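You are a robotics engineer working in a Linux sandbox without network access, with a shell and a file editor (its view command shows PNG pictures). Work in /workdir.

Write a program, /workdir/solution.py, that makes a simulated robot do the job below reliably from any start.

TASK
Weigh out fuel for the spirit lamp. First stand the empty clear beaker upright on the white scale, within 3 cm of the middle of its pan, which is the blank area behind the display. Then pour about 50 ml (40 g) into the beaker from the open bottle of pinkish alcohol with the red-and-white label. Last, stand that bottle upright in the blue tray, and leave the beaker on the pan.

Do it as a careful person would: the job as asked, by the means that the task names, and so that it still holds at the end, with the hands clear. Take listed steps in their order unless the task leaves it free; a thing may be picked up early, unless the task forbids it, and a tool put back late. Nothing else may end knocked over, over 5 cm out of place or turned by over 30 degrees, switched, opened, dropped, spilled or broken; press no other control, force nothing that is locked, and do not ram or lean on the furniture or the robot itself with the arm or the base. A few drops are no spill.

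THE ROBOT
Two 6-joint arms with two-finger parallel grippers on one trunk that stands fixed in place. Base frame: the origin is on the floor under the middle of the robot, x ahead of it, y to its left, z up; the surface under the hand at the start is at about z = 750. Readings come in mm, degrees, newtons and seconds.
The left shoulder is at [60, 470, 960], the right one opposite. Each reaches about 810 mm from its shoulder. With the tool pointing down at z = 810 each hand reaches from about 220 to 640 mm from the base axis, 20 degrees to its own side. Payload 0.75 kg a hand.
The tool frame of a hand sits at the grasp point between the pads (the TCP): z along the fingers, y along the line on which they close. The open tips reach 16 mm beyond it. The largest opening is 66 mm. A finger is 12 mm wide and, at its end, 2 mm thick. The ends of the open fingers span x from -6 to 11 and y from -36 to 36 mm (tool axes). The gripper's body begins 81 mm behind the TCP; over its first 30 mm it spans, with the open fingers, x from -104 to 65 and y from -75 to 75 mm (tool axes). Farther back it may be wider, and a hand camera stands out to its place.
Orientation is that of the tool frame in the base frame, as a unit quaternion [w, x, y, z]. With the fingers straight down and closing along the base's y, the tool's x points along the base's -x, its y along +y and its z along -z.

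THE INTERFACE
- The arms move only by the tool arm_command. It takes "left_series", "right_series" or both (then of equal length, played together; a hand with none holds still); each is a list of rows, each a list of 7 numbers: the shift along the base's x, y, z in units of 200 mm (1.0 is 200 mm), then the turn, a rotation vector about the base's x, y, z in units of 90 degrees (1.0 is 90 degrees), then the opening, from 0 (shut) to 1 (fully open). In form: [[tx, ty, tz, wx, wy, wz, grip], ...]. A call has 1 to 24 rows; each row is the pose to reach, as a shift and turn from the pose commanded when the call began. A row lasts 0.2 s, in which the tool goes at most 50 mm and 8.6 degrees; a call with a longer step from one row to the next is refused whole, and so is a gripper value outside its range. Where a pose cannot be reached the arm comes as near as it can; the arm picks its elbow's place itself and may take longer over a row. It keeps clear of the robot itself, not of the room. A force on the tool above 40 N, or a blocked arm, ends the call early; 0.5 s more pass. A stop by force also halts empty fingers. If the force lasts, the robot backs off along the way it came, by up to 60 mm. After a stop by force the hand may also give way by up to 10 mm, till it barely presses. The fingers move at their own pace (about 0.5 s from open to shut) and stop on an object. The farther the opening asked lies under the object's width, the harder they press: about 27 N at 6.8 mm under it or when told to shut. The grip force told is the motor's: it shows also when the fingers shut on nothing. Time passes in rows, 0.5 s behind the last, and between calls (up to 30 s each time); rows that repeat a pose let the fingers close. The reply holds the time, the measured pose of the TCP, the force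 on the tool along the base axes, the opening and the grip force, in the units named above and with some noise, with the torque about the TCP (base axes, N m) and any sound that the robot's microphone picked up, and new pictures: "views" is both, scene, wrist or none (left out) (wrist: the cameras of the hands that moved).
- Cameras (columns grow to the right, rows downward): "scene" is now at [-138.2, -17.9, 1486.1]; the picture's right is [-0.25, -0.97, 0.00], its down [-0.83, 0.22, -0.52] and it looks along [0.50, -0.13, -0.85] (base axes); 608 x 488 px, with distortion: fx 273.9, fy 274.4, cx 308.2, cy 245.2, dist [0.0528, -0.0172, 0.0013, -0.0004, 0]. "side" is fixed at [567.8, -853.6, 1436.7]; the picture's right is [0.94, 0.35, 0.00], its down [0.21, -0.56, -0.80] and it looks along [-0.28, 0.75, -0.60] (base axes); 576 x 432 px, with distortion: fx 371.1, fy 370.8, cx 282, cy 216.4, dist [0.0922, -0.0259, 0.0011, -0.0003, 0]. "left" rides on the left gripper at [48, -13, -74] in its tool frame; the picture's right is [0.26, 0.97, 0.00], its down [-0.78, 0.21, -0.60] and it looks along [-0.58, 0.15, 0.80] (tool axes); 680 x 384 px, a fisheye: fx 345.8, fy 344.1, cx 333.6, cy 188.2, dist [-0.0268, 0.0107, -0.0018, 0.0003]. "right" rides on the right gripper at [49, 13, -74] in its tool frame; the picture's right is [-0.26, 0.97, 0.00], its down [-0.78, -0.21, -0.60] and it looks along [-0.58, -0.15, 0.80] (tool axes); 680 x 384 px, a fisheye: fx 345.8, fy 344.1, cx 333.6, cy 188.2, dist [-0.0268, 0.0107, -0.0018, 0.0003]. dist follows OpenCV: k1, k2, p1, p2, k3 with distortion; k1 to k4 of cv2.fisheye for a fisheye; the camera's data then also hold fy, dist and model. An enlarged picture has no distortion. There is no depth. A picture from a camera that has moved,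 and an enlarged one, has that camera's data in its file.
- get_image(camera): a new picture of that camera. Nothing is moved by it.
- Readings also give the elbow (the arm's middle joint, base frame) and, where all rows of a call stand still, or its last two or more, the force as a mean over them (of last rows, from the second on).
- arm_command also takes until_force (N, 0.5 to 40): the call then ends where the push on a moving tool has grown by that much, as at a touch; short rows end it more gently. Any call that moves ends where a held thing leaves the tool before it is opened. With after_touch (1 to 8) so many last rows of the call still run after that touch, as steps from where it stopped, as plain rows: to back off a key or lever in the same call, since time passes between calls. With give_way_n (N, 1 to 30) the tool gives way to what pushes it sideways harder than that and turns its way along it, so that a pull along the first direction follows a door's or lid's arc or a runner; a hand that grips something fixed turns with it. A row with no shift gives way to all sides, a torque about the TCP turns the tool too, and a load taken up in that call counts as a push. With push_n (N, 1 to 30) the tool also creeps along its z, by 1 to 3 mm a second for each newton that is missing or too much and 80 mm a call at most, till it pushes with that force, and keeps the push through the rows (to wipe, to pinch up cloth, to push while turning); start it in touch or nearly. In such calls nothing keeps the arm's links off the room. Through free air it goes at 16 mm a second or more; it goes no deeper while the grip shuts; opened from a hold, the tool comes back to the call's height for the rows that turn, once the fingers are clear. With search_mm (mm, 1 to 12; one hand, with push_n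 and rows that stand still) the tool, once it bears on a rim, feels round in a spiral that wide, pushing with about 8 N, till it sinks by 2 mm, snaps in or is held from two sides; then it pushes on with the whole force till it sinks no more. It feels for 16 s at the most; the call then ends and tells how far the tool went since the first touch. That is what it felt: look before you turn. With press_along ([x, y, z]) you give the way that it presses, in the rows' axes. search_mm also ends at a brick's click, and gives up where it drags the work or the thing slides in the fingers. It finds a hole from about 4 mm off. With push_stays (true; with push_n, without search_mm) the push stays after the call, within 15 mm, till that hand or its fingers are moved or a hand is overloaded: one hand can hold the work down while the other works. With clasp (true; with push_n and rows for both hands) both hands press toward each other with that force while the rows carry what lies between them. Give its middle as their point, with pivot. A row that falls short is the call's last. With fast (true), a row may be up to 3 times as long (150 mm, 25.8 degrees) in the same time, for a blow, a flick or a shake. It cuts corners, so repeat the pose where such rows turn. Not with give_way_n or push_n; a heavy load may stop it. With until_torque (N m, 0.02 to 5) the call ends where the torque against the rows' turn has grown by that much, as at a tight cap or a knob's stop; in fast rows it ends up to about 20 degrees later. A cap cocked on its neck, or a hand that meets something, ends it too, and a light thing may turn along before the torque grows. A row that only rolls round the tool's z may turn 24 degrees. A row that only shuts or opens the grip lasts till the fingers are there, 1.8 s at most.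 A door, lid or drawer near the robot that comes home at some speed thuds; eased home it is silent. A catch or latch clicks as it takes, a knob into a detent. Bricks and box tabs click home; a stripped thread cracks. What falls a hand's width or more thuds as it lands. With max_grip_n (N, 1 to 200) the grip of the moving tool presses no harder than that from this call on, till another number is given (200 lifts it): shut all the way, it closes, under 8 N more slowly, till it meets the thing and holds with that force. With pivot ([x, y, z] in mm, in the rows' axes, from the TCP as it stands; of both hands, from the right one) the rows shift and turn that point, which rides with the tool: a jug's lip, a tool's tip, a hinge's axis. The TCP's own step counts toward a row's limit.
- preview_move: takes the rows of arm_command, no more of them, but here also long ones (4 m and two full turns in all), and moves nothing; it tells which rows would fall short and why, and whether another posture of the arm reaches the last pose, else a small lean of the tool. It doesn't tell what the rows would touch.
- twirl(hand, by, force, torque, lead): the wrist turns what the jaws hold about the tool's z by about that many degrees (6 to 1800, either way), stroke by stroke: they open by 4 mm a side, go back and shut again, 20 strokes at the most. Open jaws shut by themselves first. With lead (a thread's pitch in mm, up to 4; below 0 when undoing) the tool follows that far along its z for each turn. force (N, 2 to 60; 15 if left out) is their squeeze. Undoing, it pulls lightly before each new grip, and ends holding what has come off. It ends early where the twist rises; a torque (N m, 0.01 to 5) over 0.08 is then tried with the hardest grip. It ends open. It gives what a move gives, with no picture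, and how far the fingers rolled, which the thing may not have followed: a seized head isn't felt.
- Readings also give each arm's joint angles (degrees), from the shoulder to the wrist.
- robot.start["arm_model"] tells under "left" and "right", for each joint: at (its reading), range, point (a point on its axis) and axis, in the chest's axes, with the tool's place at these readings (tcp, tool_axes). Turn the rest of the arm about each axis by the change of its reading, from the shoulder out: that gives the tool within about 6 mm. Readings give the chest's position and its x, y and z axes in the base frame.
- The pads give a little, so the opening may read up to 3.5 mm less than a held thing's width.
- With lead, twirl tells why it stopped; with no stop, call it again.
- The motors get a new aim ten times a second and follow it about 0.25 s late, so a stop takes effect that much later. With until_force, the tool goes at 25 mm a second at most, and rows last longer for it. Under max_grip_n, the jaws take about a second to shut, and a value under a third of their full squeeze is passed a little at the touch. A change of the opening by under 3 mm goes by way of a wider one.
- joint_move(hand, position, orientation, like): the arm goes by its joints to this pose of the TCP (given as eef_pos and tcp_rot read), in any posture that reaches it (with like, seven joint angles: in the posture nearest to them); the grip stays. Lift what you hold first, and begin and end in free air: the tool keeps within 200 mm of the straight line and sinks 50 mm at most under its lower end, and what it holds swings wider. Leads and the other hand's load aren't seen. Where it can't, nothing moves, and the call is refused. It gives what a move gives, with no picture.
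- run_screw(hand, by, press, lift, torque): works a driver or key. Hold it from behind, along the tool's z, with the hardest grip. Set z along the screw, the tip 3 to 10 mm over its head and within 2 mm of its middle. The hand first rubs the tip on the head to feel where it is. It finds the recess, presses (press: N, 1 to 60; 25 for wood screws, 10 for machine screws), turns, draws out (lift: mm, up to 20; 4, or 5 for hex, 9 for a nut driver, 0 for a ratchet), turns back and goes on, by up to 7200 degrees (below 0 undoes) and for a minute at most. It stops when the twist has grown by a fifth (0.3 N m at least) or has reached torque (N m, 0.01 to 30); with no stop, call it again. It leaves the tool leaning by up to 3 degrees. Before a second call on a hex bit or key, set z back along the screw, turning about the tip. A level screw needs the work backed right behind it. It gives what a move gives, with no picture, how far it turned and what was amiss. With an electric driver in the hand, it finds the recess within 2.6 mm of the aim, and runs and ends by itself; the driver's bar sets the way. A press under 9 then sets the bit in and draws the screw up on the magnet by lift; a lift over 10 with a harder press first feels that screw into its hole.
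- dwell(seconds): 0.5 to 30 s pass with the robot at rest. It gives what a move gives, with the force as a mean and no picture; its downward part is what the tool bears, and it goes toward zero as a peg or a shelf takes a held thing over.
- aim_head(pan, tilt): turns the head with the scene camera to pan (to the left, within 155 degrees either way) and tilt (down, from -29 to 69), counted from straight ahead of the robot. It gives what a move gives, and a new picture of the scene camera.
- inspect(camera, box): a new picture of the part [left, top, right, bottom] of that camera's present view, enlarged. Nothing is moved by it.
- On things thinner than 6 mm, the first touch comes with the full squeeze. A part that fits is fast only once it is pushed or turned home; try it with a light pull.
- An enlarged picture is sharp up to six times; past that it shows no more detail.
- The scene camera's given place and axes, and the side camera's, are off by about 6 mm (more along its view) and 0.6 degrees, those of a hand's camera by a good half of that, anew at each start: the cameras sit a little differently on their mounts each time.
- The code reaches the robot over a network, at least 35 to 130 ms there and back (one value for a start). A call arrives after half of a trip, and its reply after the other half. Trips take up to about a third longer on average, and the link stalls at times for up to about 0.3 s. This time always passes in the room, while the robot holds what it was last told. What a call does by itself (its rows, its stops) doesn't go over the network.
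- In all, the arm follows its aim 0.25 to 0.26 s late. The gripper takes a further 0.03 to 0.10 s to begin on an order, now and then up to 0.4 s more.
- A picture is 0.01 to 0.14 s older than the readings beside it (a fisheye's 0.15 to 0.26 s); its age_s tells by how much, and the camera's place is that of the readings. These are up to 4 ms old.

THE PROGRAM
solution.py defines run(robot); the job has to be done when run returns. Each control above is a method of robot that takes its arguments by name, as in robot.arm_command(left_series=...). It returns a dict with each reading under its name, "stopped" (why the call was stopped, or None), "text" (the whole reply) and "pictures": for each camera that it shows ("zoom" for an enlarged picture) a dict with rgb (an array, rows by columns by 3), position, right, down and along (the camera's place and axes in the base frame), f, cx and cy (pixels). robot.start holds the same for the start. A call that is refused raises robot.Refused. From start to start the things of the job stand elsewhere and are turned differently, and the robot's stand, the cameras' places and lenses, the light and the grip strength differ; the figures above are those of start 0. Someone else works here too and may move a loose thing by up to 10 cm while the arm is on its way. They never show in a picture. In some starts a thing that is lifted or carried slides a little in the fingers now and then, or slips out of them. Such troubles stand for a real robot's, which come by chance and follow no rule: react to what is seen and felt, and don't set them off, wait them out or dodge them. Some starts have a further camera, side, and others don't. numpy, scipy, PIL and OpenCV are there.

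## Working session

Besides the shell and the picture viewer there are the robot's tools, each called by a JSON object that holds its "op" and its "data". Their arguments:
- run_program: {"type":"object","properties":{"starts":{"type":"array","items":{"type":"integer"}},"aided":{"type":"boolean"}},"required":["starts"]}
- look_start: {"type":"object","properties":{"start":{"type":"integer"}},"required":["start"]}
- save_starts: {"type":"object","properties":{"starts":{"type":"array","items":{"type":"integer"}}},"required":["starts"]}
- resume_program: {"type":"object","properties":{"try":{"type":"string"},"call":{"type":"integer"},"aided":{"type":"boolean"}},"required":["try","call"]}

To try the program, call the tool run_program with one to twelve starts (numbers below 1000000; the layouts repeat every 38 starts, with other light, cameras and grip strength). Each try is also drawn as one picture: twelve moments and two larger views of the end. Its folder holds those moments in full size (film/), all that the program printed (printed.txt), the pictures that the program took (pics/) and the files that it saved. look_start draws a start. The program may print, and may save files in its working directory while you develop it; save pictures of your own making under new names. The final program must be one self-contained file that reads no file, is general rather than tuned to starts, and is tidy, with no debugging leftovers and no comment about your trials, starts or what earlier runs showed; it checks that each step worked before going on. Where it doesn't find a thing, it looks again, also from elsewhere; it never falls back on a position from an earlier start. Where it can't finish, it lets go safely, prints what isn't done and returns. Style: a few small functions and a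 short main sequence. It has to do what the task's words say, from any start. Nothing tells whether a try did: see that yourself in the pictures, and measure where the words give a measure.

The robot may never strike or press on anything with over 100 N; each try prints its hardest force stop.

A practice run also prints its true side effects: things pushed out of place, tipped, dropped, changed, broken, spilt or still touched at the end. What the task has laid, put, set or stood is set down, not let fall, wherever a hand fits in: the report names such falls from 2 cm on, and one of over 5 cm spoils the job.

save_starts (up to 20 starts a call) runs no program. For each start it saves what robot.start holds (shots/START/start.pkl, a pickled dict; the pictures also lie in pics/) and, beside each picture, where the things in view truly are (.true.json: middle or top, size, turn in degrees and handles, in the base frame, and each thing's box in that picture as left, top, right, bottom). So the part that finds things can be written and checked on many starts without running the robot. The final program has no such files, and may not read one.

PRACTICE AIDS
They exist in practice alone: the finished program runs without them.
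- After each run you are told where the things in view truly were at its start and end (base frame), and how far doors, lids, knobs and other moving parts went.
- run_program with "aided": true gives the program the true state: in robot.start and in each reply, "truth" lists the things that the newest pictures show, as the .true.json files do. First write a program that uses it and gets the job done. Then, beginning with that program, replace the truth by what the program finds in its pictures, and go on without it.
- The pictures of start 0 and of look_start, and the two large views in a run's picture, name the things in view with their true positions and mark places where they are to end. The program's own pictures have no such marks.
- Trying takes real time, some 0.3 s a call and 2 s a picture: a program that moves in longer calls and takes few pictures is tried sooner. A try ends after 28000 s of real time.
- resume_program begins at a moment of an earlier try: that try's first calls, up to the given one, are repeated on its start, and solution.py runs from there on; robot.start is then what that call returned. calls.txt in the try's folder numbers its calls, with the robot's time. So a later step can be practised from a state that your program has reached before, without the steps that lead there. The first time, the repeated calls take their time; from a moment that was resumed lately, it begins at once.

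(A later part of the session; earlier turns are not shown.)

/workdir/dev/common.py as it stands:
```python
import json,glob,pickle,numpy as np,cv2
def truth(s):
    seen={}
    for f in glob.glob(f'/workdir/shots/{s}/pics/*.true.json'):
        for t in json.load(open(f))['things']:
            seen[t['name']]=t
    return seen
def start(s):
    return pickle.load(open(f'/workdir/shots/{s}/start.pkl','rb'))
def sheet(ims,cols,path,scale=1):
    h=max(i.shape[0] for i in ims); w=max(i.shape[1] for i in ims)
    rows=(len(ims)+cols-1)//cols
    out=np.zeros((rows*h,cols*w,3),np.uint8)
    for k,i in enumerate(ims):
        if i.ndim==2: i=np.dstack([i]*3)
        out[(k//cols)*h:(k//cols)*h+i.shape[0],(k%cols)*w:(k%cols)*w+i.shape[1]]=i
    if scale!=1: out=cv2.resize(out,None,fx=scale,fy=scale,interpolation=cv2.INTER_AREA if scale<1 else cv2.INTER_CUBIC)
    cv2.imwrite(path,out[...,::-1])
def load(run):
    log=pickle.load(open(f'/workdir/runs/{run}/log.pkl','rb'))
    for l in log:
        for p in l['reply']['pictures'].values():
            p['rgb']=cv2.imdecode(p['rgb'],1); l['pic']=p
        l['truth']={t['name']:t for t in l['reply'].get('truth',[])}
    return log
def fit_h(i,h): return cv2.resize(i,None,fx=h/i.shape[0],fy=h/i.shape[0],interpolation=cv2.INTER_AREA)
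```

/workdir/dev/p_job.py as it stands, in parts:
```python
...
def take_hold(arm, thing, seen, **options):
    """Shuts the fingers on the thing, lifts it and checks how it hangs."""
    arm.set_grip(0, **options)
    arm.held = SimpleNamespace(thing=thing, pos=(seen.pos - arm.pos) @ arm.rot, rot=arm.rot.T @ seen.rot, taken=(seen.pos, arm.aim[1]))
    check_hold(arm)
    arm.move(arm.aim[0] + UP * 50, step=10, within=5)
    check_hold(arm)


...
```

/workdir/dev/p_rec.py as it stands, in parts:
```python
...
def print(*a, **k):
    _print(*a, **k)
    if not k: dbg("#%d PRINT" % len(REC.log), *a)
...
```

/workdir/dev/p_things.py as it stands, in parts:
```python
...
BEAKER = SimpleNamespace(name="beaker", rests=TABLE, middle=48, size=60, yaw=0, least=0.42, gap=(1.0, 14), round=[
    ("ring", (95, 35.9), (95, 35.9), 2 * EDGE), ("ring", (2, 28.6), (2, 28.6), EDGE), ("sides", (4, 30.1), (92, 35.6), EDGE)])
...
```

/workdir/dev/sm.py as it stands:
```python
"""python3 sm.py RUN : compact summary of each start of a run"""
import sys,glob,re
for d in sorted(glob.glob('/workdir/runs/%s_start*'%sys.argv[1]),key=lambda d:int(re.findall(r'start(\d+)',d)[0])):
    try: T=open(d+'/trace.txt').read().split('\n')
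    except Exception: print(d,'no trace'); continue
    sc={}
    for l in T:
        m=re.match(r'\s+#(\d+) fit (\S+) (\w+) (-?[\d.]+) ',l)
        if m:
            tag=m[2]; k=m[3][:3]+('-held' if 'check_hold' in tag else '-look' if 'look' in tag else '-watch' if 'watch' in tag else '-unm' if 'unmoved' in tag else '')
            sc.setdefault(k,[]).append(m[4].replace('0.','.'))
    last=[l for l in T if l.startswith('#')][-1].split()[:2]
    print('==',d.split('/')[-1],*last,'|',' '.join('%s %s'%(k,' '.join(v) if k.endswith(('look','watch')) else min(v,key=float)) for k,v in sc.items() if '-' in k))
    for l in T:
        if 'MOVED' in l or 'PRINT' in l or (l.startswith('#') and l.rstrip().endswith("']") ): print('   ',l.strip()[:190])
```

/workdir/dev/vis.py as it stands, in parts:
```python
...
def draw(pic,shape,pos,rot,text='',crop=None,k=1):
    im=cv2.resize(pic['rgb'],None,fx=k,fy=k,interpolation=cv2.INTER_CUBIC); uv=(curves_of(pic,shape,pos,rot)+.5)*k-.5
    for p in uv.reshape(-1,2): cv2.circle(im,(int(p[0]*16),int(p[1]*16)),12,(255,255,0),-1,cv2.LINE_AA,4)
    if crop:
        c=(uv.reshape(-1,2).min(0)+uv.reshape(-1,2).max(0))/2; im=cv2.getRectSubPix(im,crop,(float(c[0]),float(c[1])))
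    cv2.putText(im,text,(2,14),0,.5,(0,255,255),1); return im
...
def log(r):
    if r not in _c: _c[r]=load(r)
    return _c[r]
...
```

{"op": "run_program", "data": {"starts": [7,6,1,2,4,9,11,12], "aided": true}}

```text
start 7: the program ran to its end; ended at 66 s after 52 calls; force stops 0; side effects: water beaker is still touched; picture: runs/011_start7/film.png
truly, at the start (base frame, mm): water beaker middle [488.0, 109.0, 798.0], turned 130.0 degrees; kitchen scale pan top [468.0, -91.0, 768.0], turned -90.0 degrees; alcohol bottle middle [343.0, -286.0, 829.0], turned -75.0 degrees; finished tray top [603.0, -403.0, 754.0], turned 178.0 degrees; kitchen scale tare button middle [364.0, -146.0, 769.0], slid to -0.0 (shut 0.0, open 2.0); kitchen scale middle [450.0, -91.0, 759.0], turned -90.0 degrees; green mixing bowl middle [630.0, 19.0, 788.0], turned -90.0 degrees
truly, at the end (base frame, mm): water beaker middle [422.0, 170.0, 858.0], turned 123.0 degrees; kitchen scale pan top [468.0, -91.0, 768.0], turned -90.0 degrees; alcohol bottle middle [343.0, -286.0, 829.0], turned -75.0 degrees; finished tray top [603.0, -403.0, 754.0], turned 178.0 degrees; kitchen scale middle [450.0, -91.0, 759.0], turned -90.0 degrees; top bench drawer unit drawer middle [549.0, 100.0, 636.0], slid to 0.0 (shut 0.0, open 495.0); green mixing bowl middle [630.0, 19.0, 788.0], turned -90.0 degrees; kitchen scale tare button middle [364.0, -146.0, 769.0], slid to -0.0 (shut 0.0, open 2.0); yellow note middle [742.0, -582.0, 1027.0], turned -90.0 degrees; blue job tray middle [603.0, -403.0, 765.0], turned 178.0 degrees; white plastic dish middle [755.0, -564.0, 1067.0], turned -90.0 degrees; beige note middle [743.0, -697.0, 1012.0], turned -90.0 degrees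; articulator upper arm middle [751.0, 69.0, 804.0], turned to -0.0 degrees (shut 0.0, open 115.0); plaster mixing spatula middle [683.0, -100.0, 755.0], turned -28.0 degrees; brass hinge articulator middle [765.0, 69.0, 785.0], turned -90.0 degrees; black phone middle [763.0, -430.0, 829.0], turned -46.0 degrees
truly, parts that move: kitchen scale tare button slides from 0 (shut) to 2 (open) mm: -0 at the start, -0 to -0 on the way, -0 at the end; articulator upper arm turns from 0 (shut) to 115 (open) degrees: -0 at the start, -0 to -0 on the way, -0 at the end; top bench drawer unit drawer slides from 0 (shut) to 495 (open) mm: 0 at the start, 0 to 0 on the way, 0 at the end; second bench drawer unit drawer slides from 0 (shut) to 495 (open) mm: 0 at the start, 0 to 0 on the way, 0 at the end
the left arm stopped: out of reach
the left arm stopped: out of reach
the left arm stopped: out of reach
the left arm stopped: out of reach
the left arm stopped: out of reach
the left arm stopped: out of reach
the left arm stopped: out of reach
the left arm stopped: out of reach
the left arm stopped: out of reach
the left arm stopped: out of reach
Not done: stand the beaker on the scale; pour the alcohol; stand the bottle in the tray

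start 6: the program ran to its end; ended at 161 s after 171 calls; force stops 0; side effects: none; picture: runs/011_start6/film.png
truly, at the start (base frame, mm): water beaker middle [406.0, 188.0, 798.0], turned -169.0 degrees; kitchen scale pan top [368.0, -11.0, 768.0], turned -90.0 degrees; alcohol bottle middle [334.0, -189.0, 829.0], turned -121.0 degrees; finished tray top [570.0, -299.0, 754.0], turned -100.0 degrees; kitchen scale middle [350.0, -11.0, 759.0], turned -90.0 degrees; kitchen scale tare button middle [264.0, -66.0, 769.0], slid to -0.0 (shut 0.0, open 2.0); green mixing bowl middle [530.0, 99.0, 788.0], turned -90.0 degrees; plaster mixing spatula middle [583.0, -20.0, 755.0], turned -28.0 degrees
truly, at the end (base frame, mm): water beaker middle [372.0, -12.0, 816.0], turned -168.0 degrees; kitchen scale pan top [368.0, -11.0, 768.0], turned -90.0 degrees; alcohol bottle middle [570.0, -301.0, 833.0], turned -126.0 degrees; finished tray top [570.0, -299.0, 754.0], turned -100.0 degrees; yellow note middle [642.0, -632.0, 1027.0], turned -90.0 degrees; white plastic dish middle [655.0, -614.0, 1067.0], turned -90.0 degrees; black phone middle [663.0, -480.0, 829.0], turned -46.0 degrees; beige note middle [643.0, -747.0, 1012.0], turned -90.0 degrees; grey phone stand middle [659.0, -591.0, 766.0], turned -96.0 degrees; cream note middle [635.0, -828.0, 1012.0], turned -90.0 degrees; blue job tray middle [570.0, -299.0, 765.0], turned -100.0 degrees; yellow study cast middle [737.0, -730.0, 1074.0], turned -100.0 degrees; bagged cast middle [701.0, -675.0, 796.0], turned 60.0 degrees; tooth case lid middle [650.0, -758.0, 780.0], turned to -0.0 degrees (shut 0.0, open 150.0); bagged cast middle [693.0, -684.0, 765.0], turned -70.0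 degrees; pair of casts in bite middle [746.0, -536.0, 780.0], turned -14.0 degrees
truly, parts that move: kitchen scale tare button slides from 0 (shut) to 2 (open) mm: -0 at the start, -0 to -0 on the way, -0 at the end; tooth case lid turns from 0 (shut) to 150 (open) degrees: -0 at the start, -0 to -0 on the way, -0 at the end; articulator upper arm turns from 0 (shut) to 115 (open) degrees: -0 at the start, -0 to -0 on the way, -0 at the end
Done: 39 g poured.

start 1: the program ran to its end; ended at 223 s after 218 calls; force stops 0; side effects: none; picture: runs/011_start1/film.png
truly, at the start (base frame, mm): water beaker middle [402.0, 96.0, 798.0], turned -19.0 degrees; kitchen scale pan top [418.0, -113.0, 768.0], turned -90.0 degrees; alcohol bottle middle [348.0, -409.0, 829.0], turned -84.0 degrees; finished tray top [552.0, -448.0, 754.0], turned -54.0 degrees; kitchen scale middle [400.0, -113.0, 759.0], turned -90.0 degrees; kitchen scale tare button middle [314.0, -168.0, 769.0], slid to -0.0 (shut 0.0, open 2.0); blue job tray middle [552.0, -448.0, 765.0], turned -54.0 degrees; white plastic dish middle [705.0, -614.0, 1067.0], turned -90.0 degrees; green mixing bowl middle [580.0, -3.0, 788.0], turned -90.0 degrees; yellow note middle [692.0, -632.0, 1027.0], turned -90.0 degrees; black phone middle [713.0, -480.0, 829.0], turned -46.0 degrees; plaster mixing spatula middle [633.0, -122.0, 755.0], turned -28.0 degrees
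truly, at the end (base frame, mm): water beaker middle [423.0, -110.0, 816.0], turned 33.0 degrees; kitchen scale pan top [418.0, -113.0, 768.0], turned -90.0 degrees; alcohol bottle middle [548.0, -440.0, 833.0], turned -93.0 degrees; finished tray top [552.0, -448.0, 754.0], turned -54.0 degrees; blue job tray middle [552.0, -448.0, 765.0], turned -54.0 degrees; yellow note middle [692.0, -632.0, 1027.0], turned -90.0 degrees; white plastic dish middle [705.0, -614.0, 1067.0], turned -90.0 degrees; black phone middle [713.0, -480.0, 829.0], turned -46.0 degrees; beige note middle [693.0, -747.0, 1012.0], turned -90.0 degrees; grey phone stand middle [708.0, -591.0, 766.0], turned -96.0 degrees; kitchen scale tare button middle [314.0, -168.0, 769.0], slid to -0.0 (shut 0.0, open 2.0); cream note middle [685.0, -828.0, 1012.0], turned -90.0 degrees; bagged cast middle [751.0, -675.0, 796.0], turned 60.0 degrees; yellow study cast middle [787.0, -730.0, 1074.0], turned -100.0 degrees; pair of casts in bite middle [796.0, -536.0, 780.0], turned -14.0 degrees; bagged cast middle [743.0, -684.0, 765.0], turned -70.0 degrees
truly, parts that move: kitchen scale tare button slides from 0 (shut) to 2 (open) mm: -0 at the start, -0 to -0 on the way, -0 at the end; articulator upper arm turns from 0 (shut) to 115 (open) degrees: -0 at the start, -0 to -0 on the way, -0 at the end; tooth case lid turns from 0 (shut) to 150 (open) degrees: -0 at the start, -0 to -0 on the way, -0 at the end
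Done: 38 g poured.

start 2: the program ran to its end; ended at 173 s after 178 calls; force stops 0; side effects: none; picture: runs/011_start2/film.png
truly, at the start (base frame, mm): water beaker middle [297.0, 51.0, 798.0], turned 164.0 degrees; kitchen scale pan top [418.0, -134.0, 768.0], turned -90.0 degrees; alcohol bottle middle [336.0, -442.0, 829.0], turned -92.0 degrees; finished tray top [560.0, -319.0, 754.0], turned 2.0 degrees; kitchen scale tare button middle [314.0, -189.0, 769.0], slid to -0.0 (shut 0.0, open 2.0); kitchen scale middle [400.0, -134.0, 759.0], turned -90.0 degrees; blue job tray middle [560.0, -319.0, 765.0], turned 2.0 degrees
truly, at the end (base frame, mm): water beaker middle [412.0, -138.0, 816.0], turned 156.0 degrees; kitchen scale pan top [418.0, -134.0, 768.0], turned -90.0 degrees; alcohol bottle middle [557.0, -312.0, 833.0], turned -100.0 degrees; finished tray top [560.0, -319.0, 754.0], turned 2.0 degrees; yellow note middle [692.0, -582.0, 1027.0], turned -90.0 degrees; white plastic dish middle [705.0, -564.0, 1067.0], turned -90.0 degrees; blue job tray middle [560.0, -319.0, 765.0], turned 2.0 degrees; beige note middle [693.0, -697.0, 1012.0], turned -90.0 degrees; black phone middle [713.0, -430.0, 829.0], turned -46.0 degrees; grey phone stand middle [709.0, -541.0, 766.0], turned -96.0 degrees; cream note middle [685.0, -778.0, 1012.0], turned -90.0 degrees; kitchen scale tare button middle [314.0, -189.0, 769.0], slid to -0.0 (shut 0.0, open 2.0); bagged cast middle [751.0, -625.0, 796.0], turned 60.0 degrees; mint cast with wax rim middle [583.0, -787.0, 766.0], turned -88.0 degrees; yellow study cast middle [787.0, -680.0, 1074.0], turned -100.0 degrees; tooth case lid middle [700.0, -708.0, 780.0],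 turned to -0.0 degrees (shut 0.0, open 150.0)
truly, parts that move: kitchen scale tare button slides from 0 (shut) to 2 (open) mm: -0 at the start, -0 to -0 on the way, -0 at the end; top bench drawer unit drawer slides from 0 (shut) to 495 (open) mm: 0 at the start, 0 to 0 on the way, 0 at the end; articulator upper arm turns from 0 (shut) to 115 (open) degrees: -0 at the start, -0 to -0 on the way, -0 at the end; tooth case lid turns from 0 (shut) to 150 (open) degrees: -0 at the start, -0 to -0 on the way, -0 at the end
Done: 39 g poured.

start 4: the program ran to its end; ended at 213 s after 198 calls; force stops 0; side effects: none; picture: runs/011_start4/film.png
truly, at the start (base frame, mm): water beaker middle [311.0, 178.0, 798.0], turned 9.0 degrees; kitchen scale pan top [368.0, 2.0, 768.0], turned -90.0 degrees; alcohol bottle middle [240.0, -212.0, 829.0], turned 137.0 degrees; finished tray top [437.0, -324.0, 754.0], turned -80.0 degrees; kitchen scale middle [350.0, 2.0, 759.0], turned -90.0 degrees; kitchen scale tare button middle [264.0, -53.0, 769.0], slid to -0.0 (shut 0.0, open 2.0); green mixing bowl middle [530.0, 112.0, 788.0], turned -90.0 degrees; plaster mixing spatula middle [583.0, -7.0, 755.0], turned -28.0 degrees; blue job tray middle [437.0, -324.0, 765.0], turned -80.0 degrees
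truly, at the end (base frame, mm): water beaker middle [370.0, 4.0, 816.0], turned 14.0 degrees; kitchen scale pan top [368.0, 2.0, 768.0], turned -90.0 degrees; alcohol bottle middle [439.0, -321.0, 833.0], turned 84.0 degrees; finished tray top [437.0, -324.0, 754.0], turned -80.0 degrees; yellow note middle [642.0, -632.0, 1027.0], turned -90.0 degrees; white plastic dish middle [655.0, -614.0, 1067.0], turned -90.0 degrees; black phone middle [663.0, -480.0, 829.0], turned -46.0 degrees; blue job tray middle [437.0, -324.0, 765.0], turned -80.0 degrees; beige note middle [643.0, -747.0, 1012.0], turned -90.0 degrees; grey phone stand middle [658.0, -591.0, 766.0], turned -96.0 degrees; cream note middle [635.0, -828.0, 1012.0], turned -90.0 degrees; bagged cast middle [701.0, -675.0, 796.0], turned 60.0 degrees; yellow study cast middle [737.0, -730.0, 1074.0], turned -100.0 degrees; pair of casts in bite middle [746.0, -536.0, 780.0], turned -14.0 degrees; bagged cast middle [693.0, -684.0, 765.0], turned -70.0 degrees; pink wax wad middle [733.0, -591.0, 760.0], turned -105.0 degrees
truly, parts that move: kitchen scale tare button slides from 0 (shut) to 2 (open) mm: -0 at the start, -0 to -0 on the way, -0 at the end; tooth case lid turns from 0 (shut) to 150 (open) degrees: -0 at the start, -0 to -0 on the way, -0 at the end; articulator upper arm turns from 0 (shut) to 115 (open) degrees: -0 at the start, -0 to -0 on the way, -0 at the end
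the beaker is not in the fingers
Done: 39 g poured.

start 9: the program ran to its end; ended at 210 s after 227 calls; force stops 0; side effects: none; picture: runs/011_start9/film.png
truly, at the start (base frame, mm): water beaker middle [475.0, 140.0, 798.0], turned 80.0 degrees; kitchen scale pan top [418.0, -138.0, 768.0], turned -90.0 degrees; alcohol bottle middle [348.0, -354.0, 829.0], turned -65.0 degrees; finished tray top [540.0, -373.0, 754.0], turned 171.0 degrees; kitchen scale middle [400.0, -138.0, 759.0], turned -90.0 degrees; kitchen scale tare button middle [314.0, -193.0, 769.0], slid to -0.0 (shut 0.0, open 2.0); green mixing bowl middle [580.0, -28.0, 788.0], turned -90.0 degrees
truly, at the end (base frame, mm): water beaker middle [417.0, -139.0, 816.0], turned 51.0 degrees; kitchen scale pan top [418.0, -138.0, 768.0], turned -90.0 degrees; alcohol bottle middle [540.0, -371.0, 833.0], turned -74.0 degrees; finished tray top [540.0, -373.0, 754.0], turned 171.0 degrees; yellow note middle [692.0, -632.0, 1027.0], turned -90.0 degrees; white plastic dish middle [705.0, -614.0, 1067.0], turned -90.0 degrees; blue job tray middle [540.0, -373.0, 765.0], turned 171.0 degrees; black phone middle [713.0, -480.0, 829.0], turned -46.0 degrees; beige note middle [693.0, -747.0, 1012.0], turned -90.0 degrees; grey phone stand middle [708.0, -591.0, 766.0], turned -96.0 degrees; kitchen scale tare button middle [314.0, -193.0, 769.0], slid to -0.0 (shut 0.0, open 2.0); cream note middle [685.0, -828.0, 1012.0], turned -90.0 degrees; bagged cast middle [751.0, -675.0, 796.0], turned 60.0 degrees; yellow study cast middle [787.0, -730.0, 1074.0], turned -100.0 degrees; tooth case lid middle [700.0, -758.0, 780.0], turned to -0.0 degrees (shut 0.0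, open 150.0); mint cast with wax rim middle [582.0, -838.0, 766.0], turned -88.0 degrees
truly, parts that move: kitchen scale tare button slides from 0 (shut) to 2 (open) mm: -0 at the start, -0 to -0 on the way, -0 at the end; tooth case lid turns from 0 (shut) to 150 (open) degrees: -0 at the start, -0 to -0 on the way, -0 at the end; articulator upper arm turns from 0 (shut) to 115 (open) degrees: -0 at the start, -0 to -0 on the way, -0 at the end
Done: 41 g poured.

start 11: the program ran to its end; ended at 306 s after 440 calls; force stops 0; side effects: water beaker tipped; picture: runs/011_start11/film.png
truly, at the start (base frame, mm): water beaker middle [428.0, 161.0, 798.0], turned -157.0 degrees; kitchen scale pan top [468.0, -101.0, 768.0], turned -90.0 degrees; alcohol bottle middle [381.0, -291.0, 829.0], turned -66.0 degrees; finished tray top [578.0, -418.0, 754.0], turned 67.0 degrees; kitchen scale tare button middle [364.0, -156.0, 769.0], slid to -0.0 (shut 0.0, open 2.0); kitchen scale middle [450.0, -101.0, 759.0], turned -90.0 degrees; blue job tray middle [578.0, -418.0, 765.0], turned 67.0 degrees; green mixing bowl middle [630.0, 9.0, 788.0], turned -90.0 degrees
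truly, at the end (base frame, mm): water beaker middle [398.0, 60.0, 783.0], turned -168.0 degrees; kitchen scale pan top [468.0, -101.0, 768.0], turned -90.0 degrees; alcohol bottle middle [381.0, -291.0, 829.0], turned -66.0 degrees; finished tray top [578.0, -418.0, 754.0], turned 67.0 degrees; blue job tray middle [578.0, -418.0, 765.0], turned 67.0 degrees; yellow note middle [742.0, -582.0, 1027.0], turned -90.0 degrees; white plastic dish middle [755.0, -564.0, 1067.0], turned -90.0 degrees; beige note middle [743.0, -697.0, 1012.0], turned -90.0 degrees; black phone middle [763.0, -430.0, 829.0], turned -46.0 degrees; cream note middle [735.0, -778.0, 1012.0], turned -90.0 degrees; grey phone stand middle [758.0, -541.0, 766.0], turned -96.0 degrees; mint cast with wax rim middle [632.0, -788.0, 766.0], turned -88.0 degrees; kitchen scale tare button middle [364.0, -156.0, 769.0], slid to -0.0 (shut 0.0, open 2.0); tooth case lid middle [750.0, -708.0, 780.0], turned to -0.0 degrees (shut 0.0, open 150.0); tooth case middle [750.0, -708.0, 772.0], turned -86.0 degrees; bagged cast middle [801.0, -625.0, 796.0], turned 60.0 degrees
truly, parts that move: kitchen scale tare button slides from 0 (shut) to 2 (open) mm: -0 at the start, -0 to -0 on the way, -0 at the end; tooth case lid turns from 0 (shut) to 150 (open) degrees: -0 at the start, -0 to -0 on the way, -0 at the end; top bench drawer unit drawer slides from 0 (shut) to 495 (open) mm: 0 at the start, 0 to 0 on the way, 0 at the end; articulator upper arm turns from 0 (shut) to 115 (open) degrees: -0 at the start, -0 to -0 on the way, -0 at the end; second bench drawer unit drawer slides from 0 (shut) to 495 (open) mm: 0 at the start, 0 to 0 on the way, 0 at the end
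the beaker is not in the fingers
the beaker is not to be seen standing upright
the beaker is not to be seen standing upright
the beaker is not to be seen standing upright
the beaker is not to be seen standing upright
the beaker is not to be seen standing upright
the beaker is not to be seen standing upright
the beaker is not to be seen standing upright
the beaker is not to be seen standing upright
the beaker is not to be seen standing upright
Not done: stand the beaker on the scale; pour the alcohol; stand the bottle in the tray

start 12: the program ran to its end; ended at 175 s after 187 calls; force stops 0; side effects: none; picture: runs/011_start12/film.png
truly, at the start (base frame, mm): water beaker middle [418.0, 180.0, 798.0], turned 106.0 degrees; kitchen scale pan top [418.0, -97.0, 768.0], turned -90.0 degrees; alcohol bottle middle [322.0, -346.0, 829.0], turned 130.0 degrees; finished tray top [577.0, -355.0, 754.0], turned -76.0 degrees; kitchen scale tare button middle [314.0, -152.0, 769.0], slid to -0.0 (shut 0.0, open 2.0); kitchen scale middle [400.0, -97.0, 759.0], turned -90.0 degrees; green mixing bowl middle [580.0, 13.0, 788.0], turned -90.0 degrees; blue job tray middle [577.0, -355.0, 765.0], turned -76.0 degrees
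truly, at the end (base frame, mm): water beaker middle [422.0, -94.0, 816.0], turned 111.0 degrees; kitchen scale pan top [418.0, -97.0, 768.0], turned -90.0 degrees; alcohol bottle middle [576.0, -352.0, 833.0], turned 108.0 degrees; finished tray top [577.0, -355.0, 754.0], turned -76.0 degrees; yellow note middle [692.0, -582.0, 1027.0], turned -90.0 degrees; white plastic dish middle [705.0, -564.0, 1067.0], turned -90.0 degrees; blue job tray middle [577.0, -355.0, 765.0], turned -76.0 degrees; beige note middle [693.0, -697.0, 1012.0], turned -90.0 degrees; black phone middle [713.0, -430.0, 829.0], turned -46.0 degrees; grey phone stand middle [708.0, -541.0, 766.0], turned -96.0 degrees; cream note middle [685.0, -778.0, 1012.0], turned -90.0 degrees; bagged cast middle [751.0, -625.0, 796.0], turned 60.0 degrees; yellow study cast middle [787.0, -680.0, 1074.0], turned -100.0 degrees; mint cast with wax rim middle [582.0, -788.0, 766.0], turned -88.0 degrees; tooth case lid middle [700.0, -708.0, 780.0], turned to -0.0 degrees (shut 0.0, open 150.0); kitchen scale tare button middle [314.0, -152.0, 769.0], slid to -0.0 (shut 0.0, open 2.0)
truly, parts that move: kitchen scale tare button slides from 0 (shut) to 2 (open) mm: -0 at the start, -0 to -0 on the way, -0 at the end; tooth case lid turns from 0 (shut) to 150 (open) degrees: -0 at the start, -0 to -0 on the way, -0 at the end; articulator upper arm turns from 0 (shut) to 115 (open) degrees: -0 at the start, -0 to -0 on the way, -0 at the end; top bench drawer unit drawer slides from 0 (shut) to 495 (open) mm: 0 at the start, 0 to 0 on the way, 0 at the end
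Done: 40 g poured.
```

```bash
cd /workdir/dev; python3 sm.py 011 | uniq -s 8 | cut -c1-260 | grep -v "not to be seen"
```

```text
== 011_start1 #210 216.5 | sca-unm .78 bea-look .76 .18 .21 .57 .42 bea-held .19 bea-unm .67 bot-unm .77 bot-look .61 .59 .60 bot-held .43 bot-watch .62 .54 .53 .56 .56 tra-unm .76
    #13 MOVED pick_beaker/move water beaker [402.0, 96.0, 798.0] [348.0, 107.0, 798.0] tilt 0
    #14 MOVED pick_beaker/move water beaker [348.0, 107.0, 798.0] [346.0, 103.0, 799.0] tilt 4
    #16 MOVED pick_beaker/move water beaker [346.0, 103.0, 799.0] [343.0, 101.0, 800.0] tilt 4
    #17 MOVED pick_beaker/take_hold/set_grip water beaker [343.0, 101.0, 800.0] [328.0, 81.0, 798.0] tilt 2
    #40 MOVED place_beaker/set_down/set_grip water beaker [344.0, -132.0, 819.0] [333.0, -120.0, 816.0] tilt 0
    #56 MOVED pick_beaker/take_hold/set_grip water beaker [332.0, -120.0, 816.0] [330.0, -114.0, 816.0] tilt 1
    #79 MOVED place_beaker/set_down/set_grip water beaker [414.0, -110.0, 826.0] [423.0, -110.0, 816.0] tilt 0
    #218 PRINT Done: 38 g poured.
== 011_start2 #170 167.8 | sca-unm .86 bea-look .72 .29 .43 bea-held .50 bea-unm .64 bot-unm .70 bot-look .63 .64 .64 bot-held .30 bot-watch .60 .51 .49 .50 .66 .62 tra-unm .69
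    #14 MOVED pick_beaker/move water beaker [297.0, 51.0, 798.0] [298.0, 54.0, 799.0] tilt 2
    #17 MOVED pick_beaker/take_hold/set_grip water beaker [297.0, 52.0, 798.0] [293.0, 47.0, 799.0] tilt 3
    #42 MOVED place_beaker/set_down/set_grip water beaker [409.0, -140.0, 818.0] [411.0, -141.0, 816.0] tilt 0
    #43 MOVED place_beaker/withdraw/move water beaker [411.0, -141.0, 816.0] [412.0, -138.0, 816.0] tilt 0
    #178 PRINT Done: 39 g poured.
== 011_start4 #190 206.1 | sca-unm .90 bea-look .69 .16 .21 .71 .59 bea-unm .31 bea-held .53 bot-unm .70 bot-look .45 .47 .45 bot-held .35 bot-watch .61 .44 .44 .60 .62 tra-unm .73
    #15 MOVED pick_beaker/move water beaker [311.0, 178.0, 798.0] [338.0, 229.0, 798.0] tilt 0
    #19 PRINT the beaker is not in the fingers
    #35 MOVED pick_beaker/take_hold/set_grip water beaker [338.0, 229.0, 798.0] [337.0, 232.0, 799.0] tilt 2
    #198 PRINT Done: 39 g poured.
== 011_start6 #163 155.8 | sca-unm .94 bea-look .68 .59 bea-held .44 bea-unm .71 bot-unm .77 bot-look .44 .61 .55 bot-held .36 bot-watch .62 .45 .49 .68 .59 tra-unm .76
    #71 MOVED pick_bottle/take_hold/set_grip alcohol bottle [334.0, -189.0, 829.0] [331.0, -187.0, 829.0] tilt 1
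    #171 PRINT Done: 39 g poured.
== 011_start7 #52 66.2 | sca-unm 1.09 bea-look .70 .27 .27 bea-held .25
    #22 34.9 [place_beaker/move] l [362.6, -13.7, 893.5] off [14.9 18.4 -0.3] gap 6.0 Fz 3.7 TRUE [409.0, -11.0, 871.0] tilt 24 foot 810.0 ['left hand out of reach, approached as far as the arm 
    #22 PRINT the left arm stopped: out of reach
    #23 35.9 [withdraw/move] l [357.4, -8.4, 899.7] off [ -0.4   2.  -15.4] gap 6.0 Fz -6.9 TRUE [405.0, -6.0, 878.0] tilt 25 foot 816.0 ['left hand out of reach, approached as far as the arm ca
    #23 PRINT the left arm stopped: out of reach
    #26 40.0 [withdraw/move] l [375.3, 171.0, 879.8] off [4.7 2.7 6. ] gap 6.0 Fz 4.8 TRUE [426.0, 174.0, 863.0] tilt 29 foot 800.0 ['left hand out of reach, approached as far as the arm can: ro
    #26 PRINT the left arm stopped: out of reach
    #30 44.1 [withdraw/set_down/move] l [371.3, 171.2, 872.7] off [0.7 2.9 8.9] gap 6.0 Fz 5.3 TRUE [422.0, 174.0, 855.0] tilt 28 foot 793.0 ['left hand out of reach, approached as far as the ar
    #30 PRINT the left arm stopped: out of reach
    #33 47.2 [withdraw/move] l [372.2, 167.9, 879.9] off [ 1.6 -0.4  6.1] gap 5.5 Fz 5.8 TRUE [425.0, 167.0, 864.0] tilt 33 foot 801.0 ['left hand out of reach, approached as far as the arm can:
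    #33 PRINT the left arm stopped: out of reach
    #37 51.0 [withdraw/set_down/move] l [370.3, 169.4, 875.0] off [-0.3  1.1 11.2] gap 5.5 Fz 6.2 TRUE [423.0, 169.0, 859.0] tilt 32 foot 796.0 ['left hand out of reach, approached as far as the
    #37 PRINT the left arm stopped: out of reach
    #41 54.9 [withdraw/set_down/move] l [371.1, 167.5, 877.1] off [ 0.5 -0.8 13.3] gap 5.5 Fz 5.1 TRUE [424.0, 167.0, 862.0] tilt 33 foot 798.0 ['left hand out of reach, approached as far as the
    #41 PRINT the left arm stopped: out of reach
    #45 58.9 [withdraw/set_down/move] l [368.3, 168.5, 872.6] off [-2.3  0.2  8.8] gap 5.5 Fz 5.6 TRUE [421.0, 168.0, 856.0] tilt 32 foot 794.0 ['left hand out of reach, approached as far as the
    #45 PRINT the left arm stopped: out of reach
    #48 62.1 [withdraw/move] l [378.2, 173.5, 880.2] off [7.6 5.2 6.4] gap 5.5 Fz 6.7 TRUE [431.0, 173.0, 865.0] tilt 33 foot 802.0 ['left hand out of reach, approached as far as the arm can: ro
    #48 PRINT the left arm stopped: out of reach
    #52 66.2 [withdraw/set_down/move] l [369.3, 170.0, 874.3] off [-1.3  1.7 10.5] gap 5.5 Fz 6.5 TRUE [422.0, 170.0, 858.0] tilt 32 foot 795.0 ['left hand out of reach, approached as far as the
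    #52 PRINT the left arm stopped: out of reach
    #52 PRINT Not done: stand the beaker on the scale; pour the alcohol; stand the bottle in the tray
== 011_start9 #219 204.8 | sca-unm .83 bea-look .64 .38 .38 .45 .39 .39 bea-held .23 bea-unm .68 bot-unm .76 bot-look .60 .61 .60 bot-held .42 bot-watch .59 .49 .52 .48 .59 .58 tra-unm .68
    #19 MOVED pick_beaker/take_hold/set_grip water beaker [475.0, 140.0, 798.0] [467.0, 139.0, 801.0] tilt 6
    #41 MOVED place_beaker/set_down/set_grip water beaker [388.0, -133.0, 824.0] [387.0, -140.0, 822.0] tilt 16
    #42 MOVED place_beaker/withdraw/move water beaker [387.0, -140.0, 822.0] [386.0, -152.0, 816.0] tilt 0
    #227 PRINT Done: 41 g poured.
== 011_start11 #417 293.8 | sca-unm .87 bea-look .78 .18 .20 .73 .40 .40 bea-unm .07 bea-held .40
    #15 MOVED pick_beaker/move water beaker [428.0, 161.0, 798.0] [480.0, 232.0, 798.0] tilt 0
    #19 PRINT the beaker is not in the fingers
    #35 MOVED pick_beaker/take_hold/set_grip water beaker [480.0, 233.0, 798.0] [477.0, 235.0, 801.0] tilt 8
    #70 MOVED place_beaker/set_down/set_grip water beaker [394.0, -20.0, 831.0] [403.0, -3.0, 814.0] tilt 8
    #71 MOVED place_beaker/withdraw/move water beaker [403.0, -3.0, 814.0] [398.0, 60.0, 783.0] tilt 86
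    #440 PRINT Not done: stand the beaker on the scale; pour the alcohol; stand the bottle in the tray
== 011_start12 #179 168.6 | sca-unm .90 bea-look .70 .45 bea-held .30 bea-unm .76 bot-unm .78 bot-look .63 .62 .60 bot-held .40 bot-watch .64 .56 .57 .55 .64 .64 tra-unm .77
    #19 MOVED pick_beaker/take_hold/set_grip water beaker [418.0, 180.0, 798.0] [415.0, 181.0, 800.0] tilt 6
    #42 MOVED place_beaker/set_down/set_grip water beaker [417.0, -95.0, 825.0] [421.0, -96.0, 816.0] tilt 0
    #72 MOVED pick_bottle/take_hold/set_grip alcohol bottle [322.0, -346.0, 829.0] [325.0, -347.0, 829.0] tilt 1
    #187 PRINT Done: 40 g poured.
```

```bash
cd /workdir/dev; f(){ awk -v a=$2 -v b=$3 '{n=$1; sub("#","",n); if(n+0>=a && n+0<=b) print}' ../runs/011_start$1/trace.txt | grep -v -e "locate" -e grams -e MOVED | sed -e 's/pick_beaker/pk/;s/place_beaker/pl/;s/take_hold/th/;s/check_hold/ch/;s/\.0,/,/g;s/\.0\]/]/g' | cut -c1-150; }; echo S7; f 7 12 22; echo S11; f 11 29 47;  f 11 62 71; sed -n 1,2p ../runs/011_start11/trace.txt
cat > t9.py <<'E'
from vis import *
ims=[]
for r,ns in (('011_start7',(17,19,21)),('011_start11',(33,36,38,42,45))):
  for l in log(r):
    if 'fit' in l and l['call']=='get_image' and l['fit']['thing']=='beaker' and l['n']>15 and 'check_hold' in l['tag']:
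        f=l['fit']; ims.append(draw(l['pic'],BEAKER,f['pos'],f['rot'],'%s %d %.2f'%(r[9:],l['n'],f['score'])))
sheet(ims[:6],2,'/workdir/pics/a.png')
E
python3 t9.py
```

```text
S7
     #12 fit pk/look beaker 0.70 [493.9 102.  752.8] tilt 2.4 err [ 3.9 -6.4  2.2]
#13 21.1 [pk/move] l [449.6, 112.2, 890.9] off [-0.7  1.  -3. ] gap 49.9 Fz -4.3 TRUE [488, 109, 798] tilt 0 foot 750.0 
#14 22.6 [pk/move] l [459.8, 95.1, 845.4] off [2.1 1.1 1.9] gap 49.9 Fz 3.9 TRUE [488, 109, 798] tilt 0 foot 750.0 
     #15 fit pk/look beaker 0.27 [489.8 106.8 752.2] tilt 2.0 err [ 0.1 -2.2  1.7]
     #15 fit pk/look beaker 0.27 [489.7 106.7 752.3] tilt 2.0 err [ 0.1 -2.3  1.7]
#16 24.9 [pk/move] l [458.8, 93.6, 835.1] off [ 1.1 -0.4 -0.4] gap 49.9 Fz 5.3 TRUE [488, 109, 798] tilt 0 foot 750.0 
#17 27.3 [pk/th/set_grip] l [457.4, 92.4, 834.2] off [-0.3 -1.6 -1.3] gap 7.3 Fz 3.9 TRUE [488, 108, 800] tilt 3 foot 749.0 
     #18 fit pk/th/ch/look beaker 0.25 [514.1  85.6 732.9] tilt 8.5 err [ 29.5 -28.5 -20.1]
     #18 fit pk/th/ch/look beaker 0.42 [519.2  75.4 722. ] tilt 17.7 err [ 41.9 -42.2 -32.7]
#19 30.2 [pk/th/move] l [458.7, 95.9, 883] off [ 1.   1.9 -2.5] gap 6.2 Fz -8.4 TRUE [490, 109, 847] tilt 5 foot 796.0 
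     #20 fit pk/th/ch/look beaker 0.40 [529.3  69.1 759.5] tilt 20.3 err [ 52.7 -49.5 -42.9]
     #20 fit pk/th/ch/look beaker 0.43 [549.7  53.1 749.7] tilt 20.2 err [ 73.  -65.4 -52.8]
#22 34.9 [pl/move] l [362.6, -13.7, 893.5] off [14.9 18.4 -0.3] gap 6.0 Fz 3.7 TRUE [409, -11, 871] tilt 24 foot 810.0 ['left hand out of reach, appro
     #22 PRINT the left arm stopped: out of reach
S11
#29 44.7 [pk/move] l [459.6, 266, 902.5] off [-3.6  0.9 -2.2] gap 66.0 Fz 5.6 TRUE [480, 232, 798] tilt 0 foot 750.0 
     #30 fit pk/look beaker 0.73 [480.1 234.  743.5] tilt 1.0 err [ 0.4  1.2 -7. ]
#31 47.0 [pk/move] l [441.7, 240.2, 884.8] off [ 0.4 -0.7 -1.2] gap 49.0 Fz -4.8 TRUE [480, 232, 798] tilt 0 foot 750.0 
#32 48.6 [pk/move] l [450.7, 222.3, 835.7] off [ 2.8 -1.1  0.2] gap 49.0 Fz 5.1 TRUE [480, 232, 798] tilt 0 foot 750.0 
     #33 fit pk/look beaker 0.40 [478.1 231.6 747.7] tilt 1.1 err [-1.1 -0.9 -2.8]
     #33 fit pk/look beaker 0.40 [478.2 231.6 747.7] tilt 1.1 err [-1.1 -0.9 -2.8]
#34 51.0 [pk/move] l [448.5, 222.6, 828.3] off [ 0.6 -0.8  0.8] gap 49.0 Fz 6.0 TRUE [480, 233, 798] tilt 1 foot 750.0 
#35 53.4 [pk/th/set_grip] l [447, 222.1, 826.5] off [-0.9 -1.3 -1. ] gap 7.6 Fz 5.7 TRUE [477, 235, 801] tilt 8 foot 748.0 
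     #36 fit pk/th/ch/look beaker 0.41 [486.3 218.6 734.2] tilt 11.7 err [ 16.2 -23.1 -20.3]
     #36 fit pk/th/ch/look beaker 0.50 [511.2 204.8 728.7] tilt 11.5 err [ 41.2 -36.6 -25.7]
#37 56.5 [pk/th/move] l [449.6, 224.7, 876.8] off [ 1.7  1.3 -0.7] gap 5.5 Fz -10.0 TRUE [483, 232, 851] tilt 13 foot 795.0 
     #38 fit pk/th/ch/look beaker 0.40 [507.8 188.1 765.9] tilt 17.5 err [ 38.4 -48.3 -39.7]
     #38 fit pk/th/ch/look beaker 0.44 [510.4 179.  764.3] tilt 17.4 err [ 41.  -57.1 -41.3]
#40 61.8 [pl/move] l [376.8, -42, 876.9] off [-1.1  1.8 -2.5] gap 5.5 Fz 2.4 TRUE [415, -37, 862] tilt 27 foot 797.0 
     #41 fit pl/ch/look beaker 0.45 [ 472.1 -112.2  788. ] tilt 2.2 err [ 57.9 -74.9 -26.5]
#43 64.4 [pl/move] l [366.5, -30.6, 878.3] off [-2.7 -1.9 -0.8] gap 5.5 Fz -9.6 TRUE [406, -25, 864] tilt 28 foot 799.0 
     #44 fit pl/ch/look beaker 0.50 [ 477.7 -106.5  790.1] tilt 1.0 err [ 72.2 -82.1 -26.4]
#46 67.4 [pl/move] l [352.1, -22, 877.6] off [-2.9  0.4 -2. ] gap 5.5 Fz -10.1 TRUE [392, -17, 864] tilt 28 foot 799.0 
     #47 fit pl/ch/look beaker 0.51 [ 480.  -108.   788.6] tilt 1.2 err [ 88.8 -91.6 -27.9]
#62 76.8 [pl/set_down] l [354.1, -22.8, 852.4] off [-0.9 -0.4  0.8] gap 5.5 Fz 5.4 TRUE [394, -19, 839] tilt 29 foot 774.0 
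#64 77.8 [pl/set_down] l [354.7, -22, 848.3] off [-0.3  0.4 -0.3] gap 5.5 Fz 3.3 TRUE [395, -18, 836] tilt 29 foot 770.0 
#66 78.7 [pl/set_down] l [353.9, -23.6, 846.9] off [-1.1 -1.2  1.3] gap 5.5 Fz 5.4 TRUE [394, -20, 834] tilt 29 foot 768.0 
#68 79.6 [pl/set_down] l [353.6, -23.5, 844.5] off [-1.4 -1.1  1.9] gap 5.5 Fz 4.6 TRUE [394, -20, 831] tilt 29 foot 766.0 
#70 81.3 [pl/set_down/set_grip] l [353.7, -23.7, 844.7] off [-1.3 -1.3  2.1] gap 65.5 Fz 0.4 TRUE [403, -3, 814] tilt 8 foot 761.0 
#71 83.8 [pl/withdraw/move] l [322.8, 23.3, 907.1] off [-2.   0.6  0.2] gap 65.5 Fz -8.3 TRUE [398, 60, 783] tilt 86 foot 736.0 
     fingers 1.11 [ 3.6  1.1 -2.8]
     fingers 1.04 [-4.3 -3.   5.7]
```

View /workdir/pics/a.png

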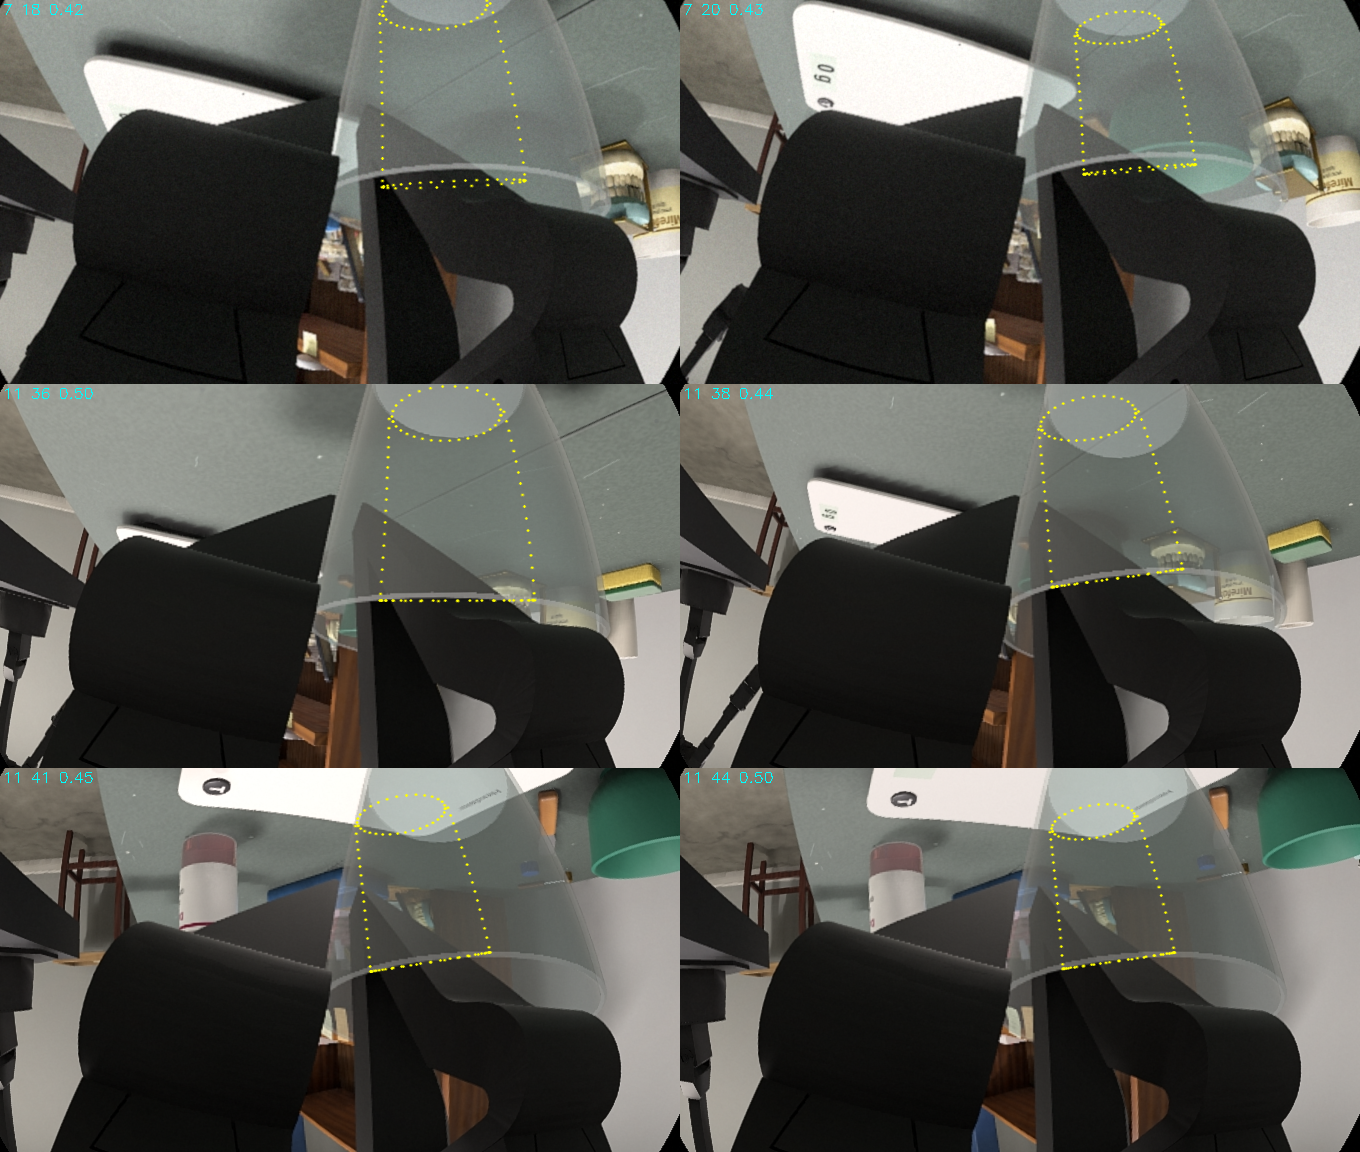

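```bash
cd /workdir/dev; cat > t9.py <<'E'
from vis import *
ims=[]
for s in (1,2,4,6,9,12):
  r='011_start%d'%s
  E=[l for l in log(r) if 'fit' in l and l['tag'].startswith('place_beaker/locate/unmoved')]
  l=E[-1]; t=l['truth'].get('water beaker')
  print(s,l['n'],t and {k:t[k] for k in t if k in('centre','tilt','up','axis','foot_top_z')}, l['pic']['rgb'].shape)
  ims.append(fit_h(l['pic']['rgb'],380))
print(t)
sheet(ims[:6],3,'/workdir/pics/a.png')
E
python3 t9.py
```

```text
1 63 {'centre': [413.0, -106.0, 848.0], 'tilt': 8, 'foot_top_z': [795.0, 902.0]} (486, 608, 3)
2 24 {'centre': [406.0, -141.0, 846.0], 'tilt': 4, 'foot_top_z': [796.0, 897.0]} (486, 608, 3)
4 42 {'centre': [369.0, 1.0, 846.0], 'tilt': 3, 'foot_top_z': [796.0, 895.0]} (486, 608, 3)
6 26 {'centre': [371.0, -8.0, 845.0], 'tilt': 2, 'foot_top_z': [796.0, 894.0]} (486, 608, 3)
9 69 {'centre': [416.0, -140.0, 846.0], 'tilt': 3, 'foot_top_z': [796.0, 896.0]} (486, 608, 3)
12 26 {'centre': [415.0, -93.0, 841.0], 'tilt': 5, 'foot_top_z': [790.0, 893.0]} (486, 608, 3)
{'name': 'water beaker', 'centre': [415.0, -93.0, 841.0], 'size': [72.0, 70.0, 95.0], 'yaw': 108.0, 'tilt': 5, 'foot_top_z': [790.0, 893.0]}
```

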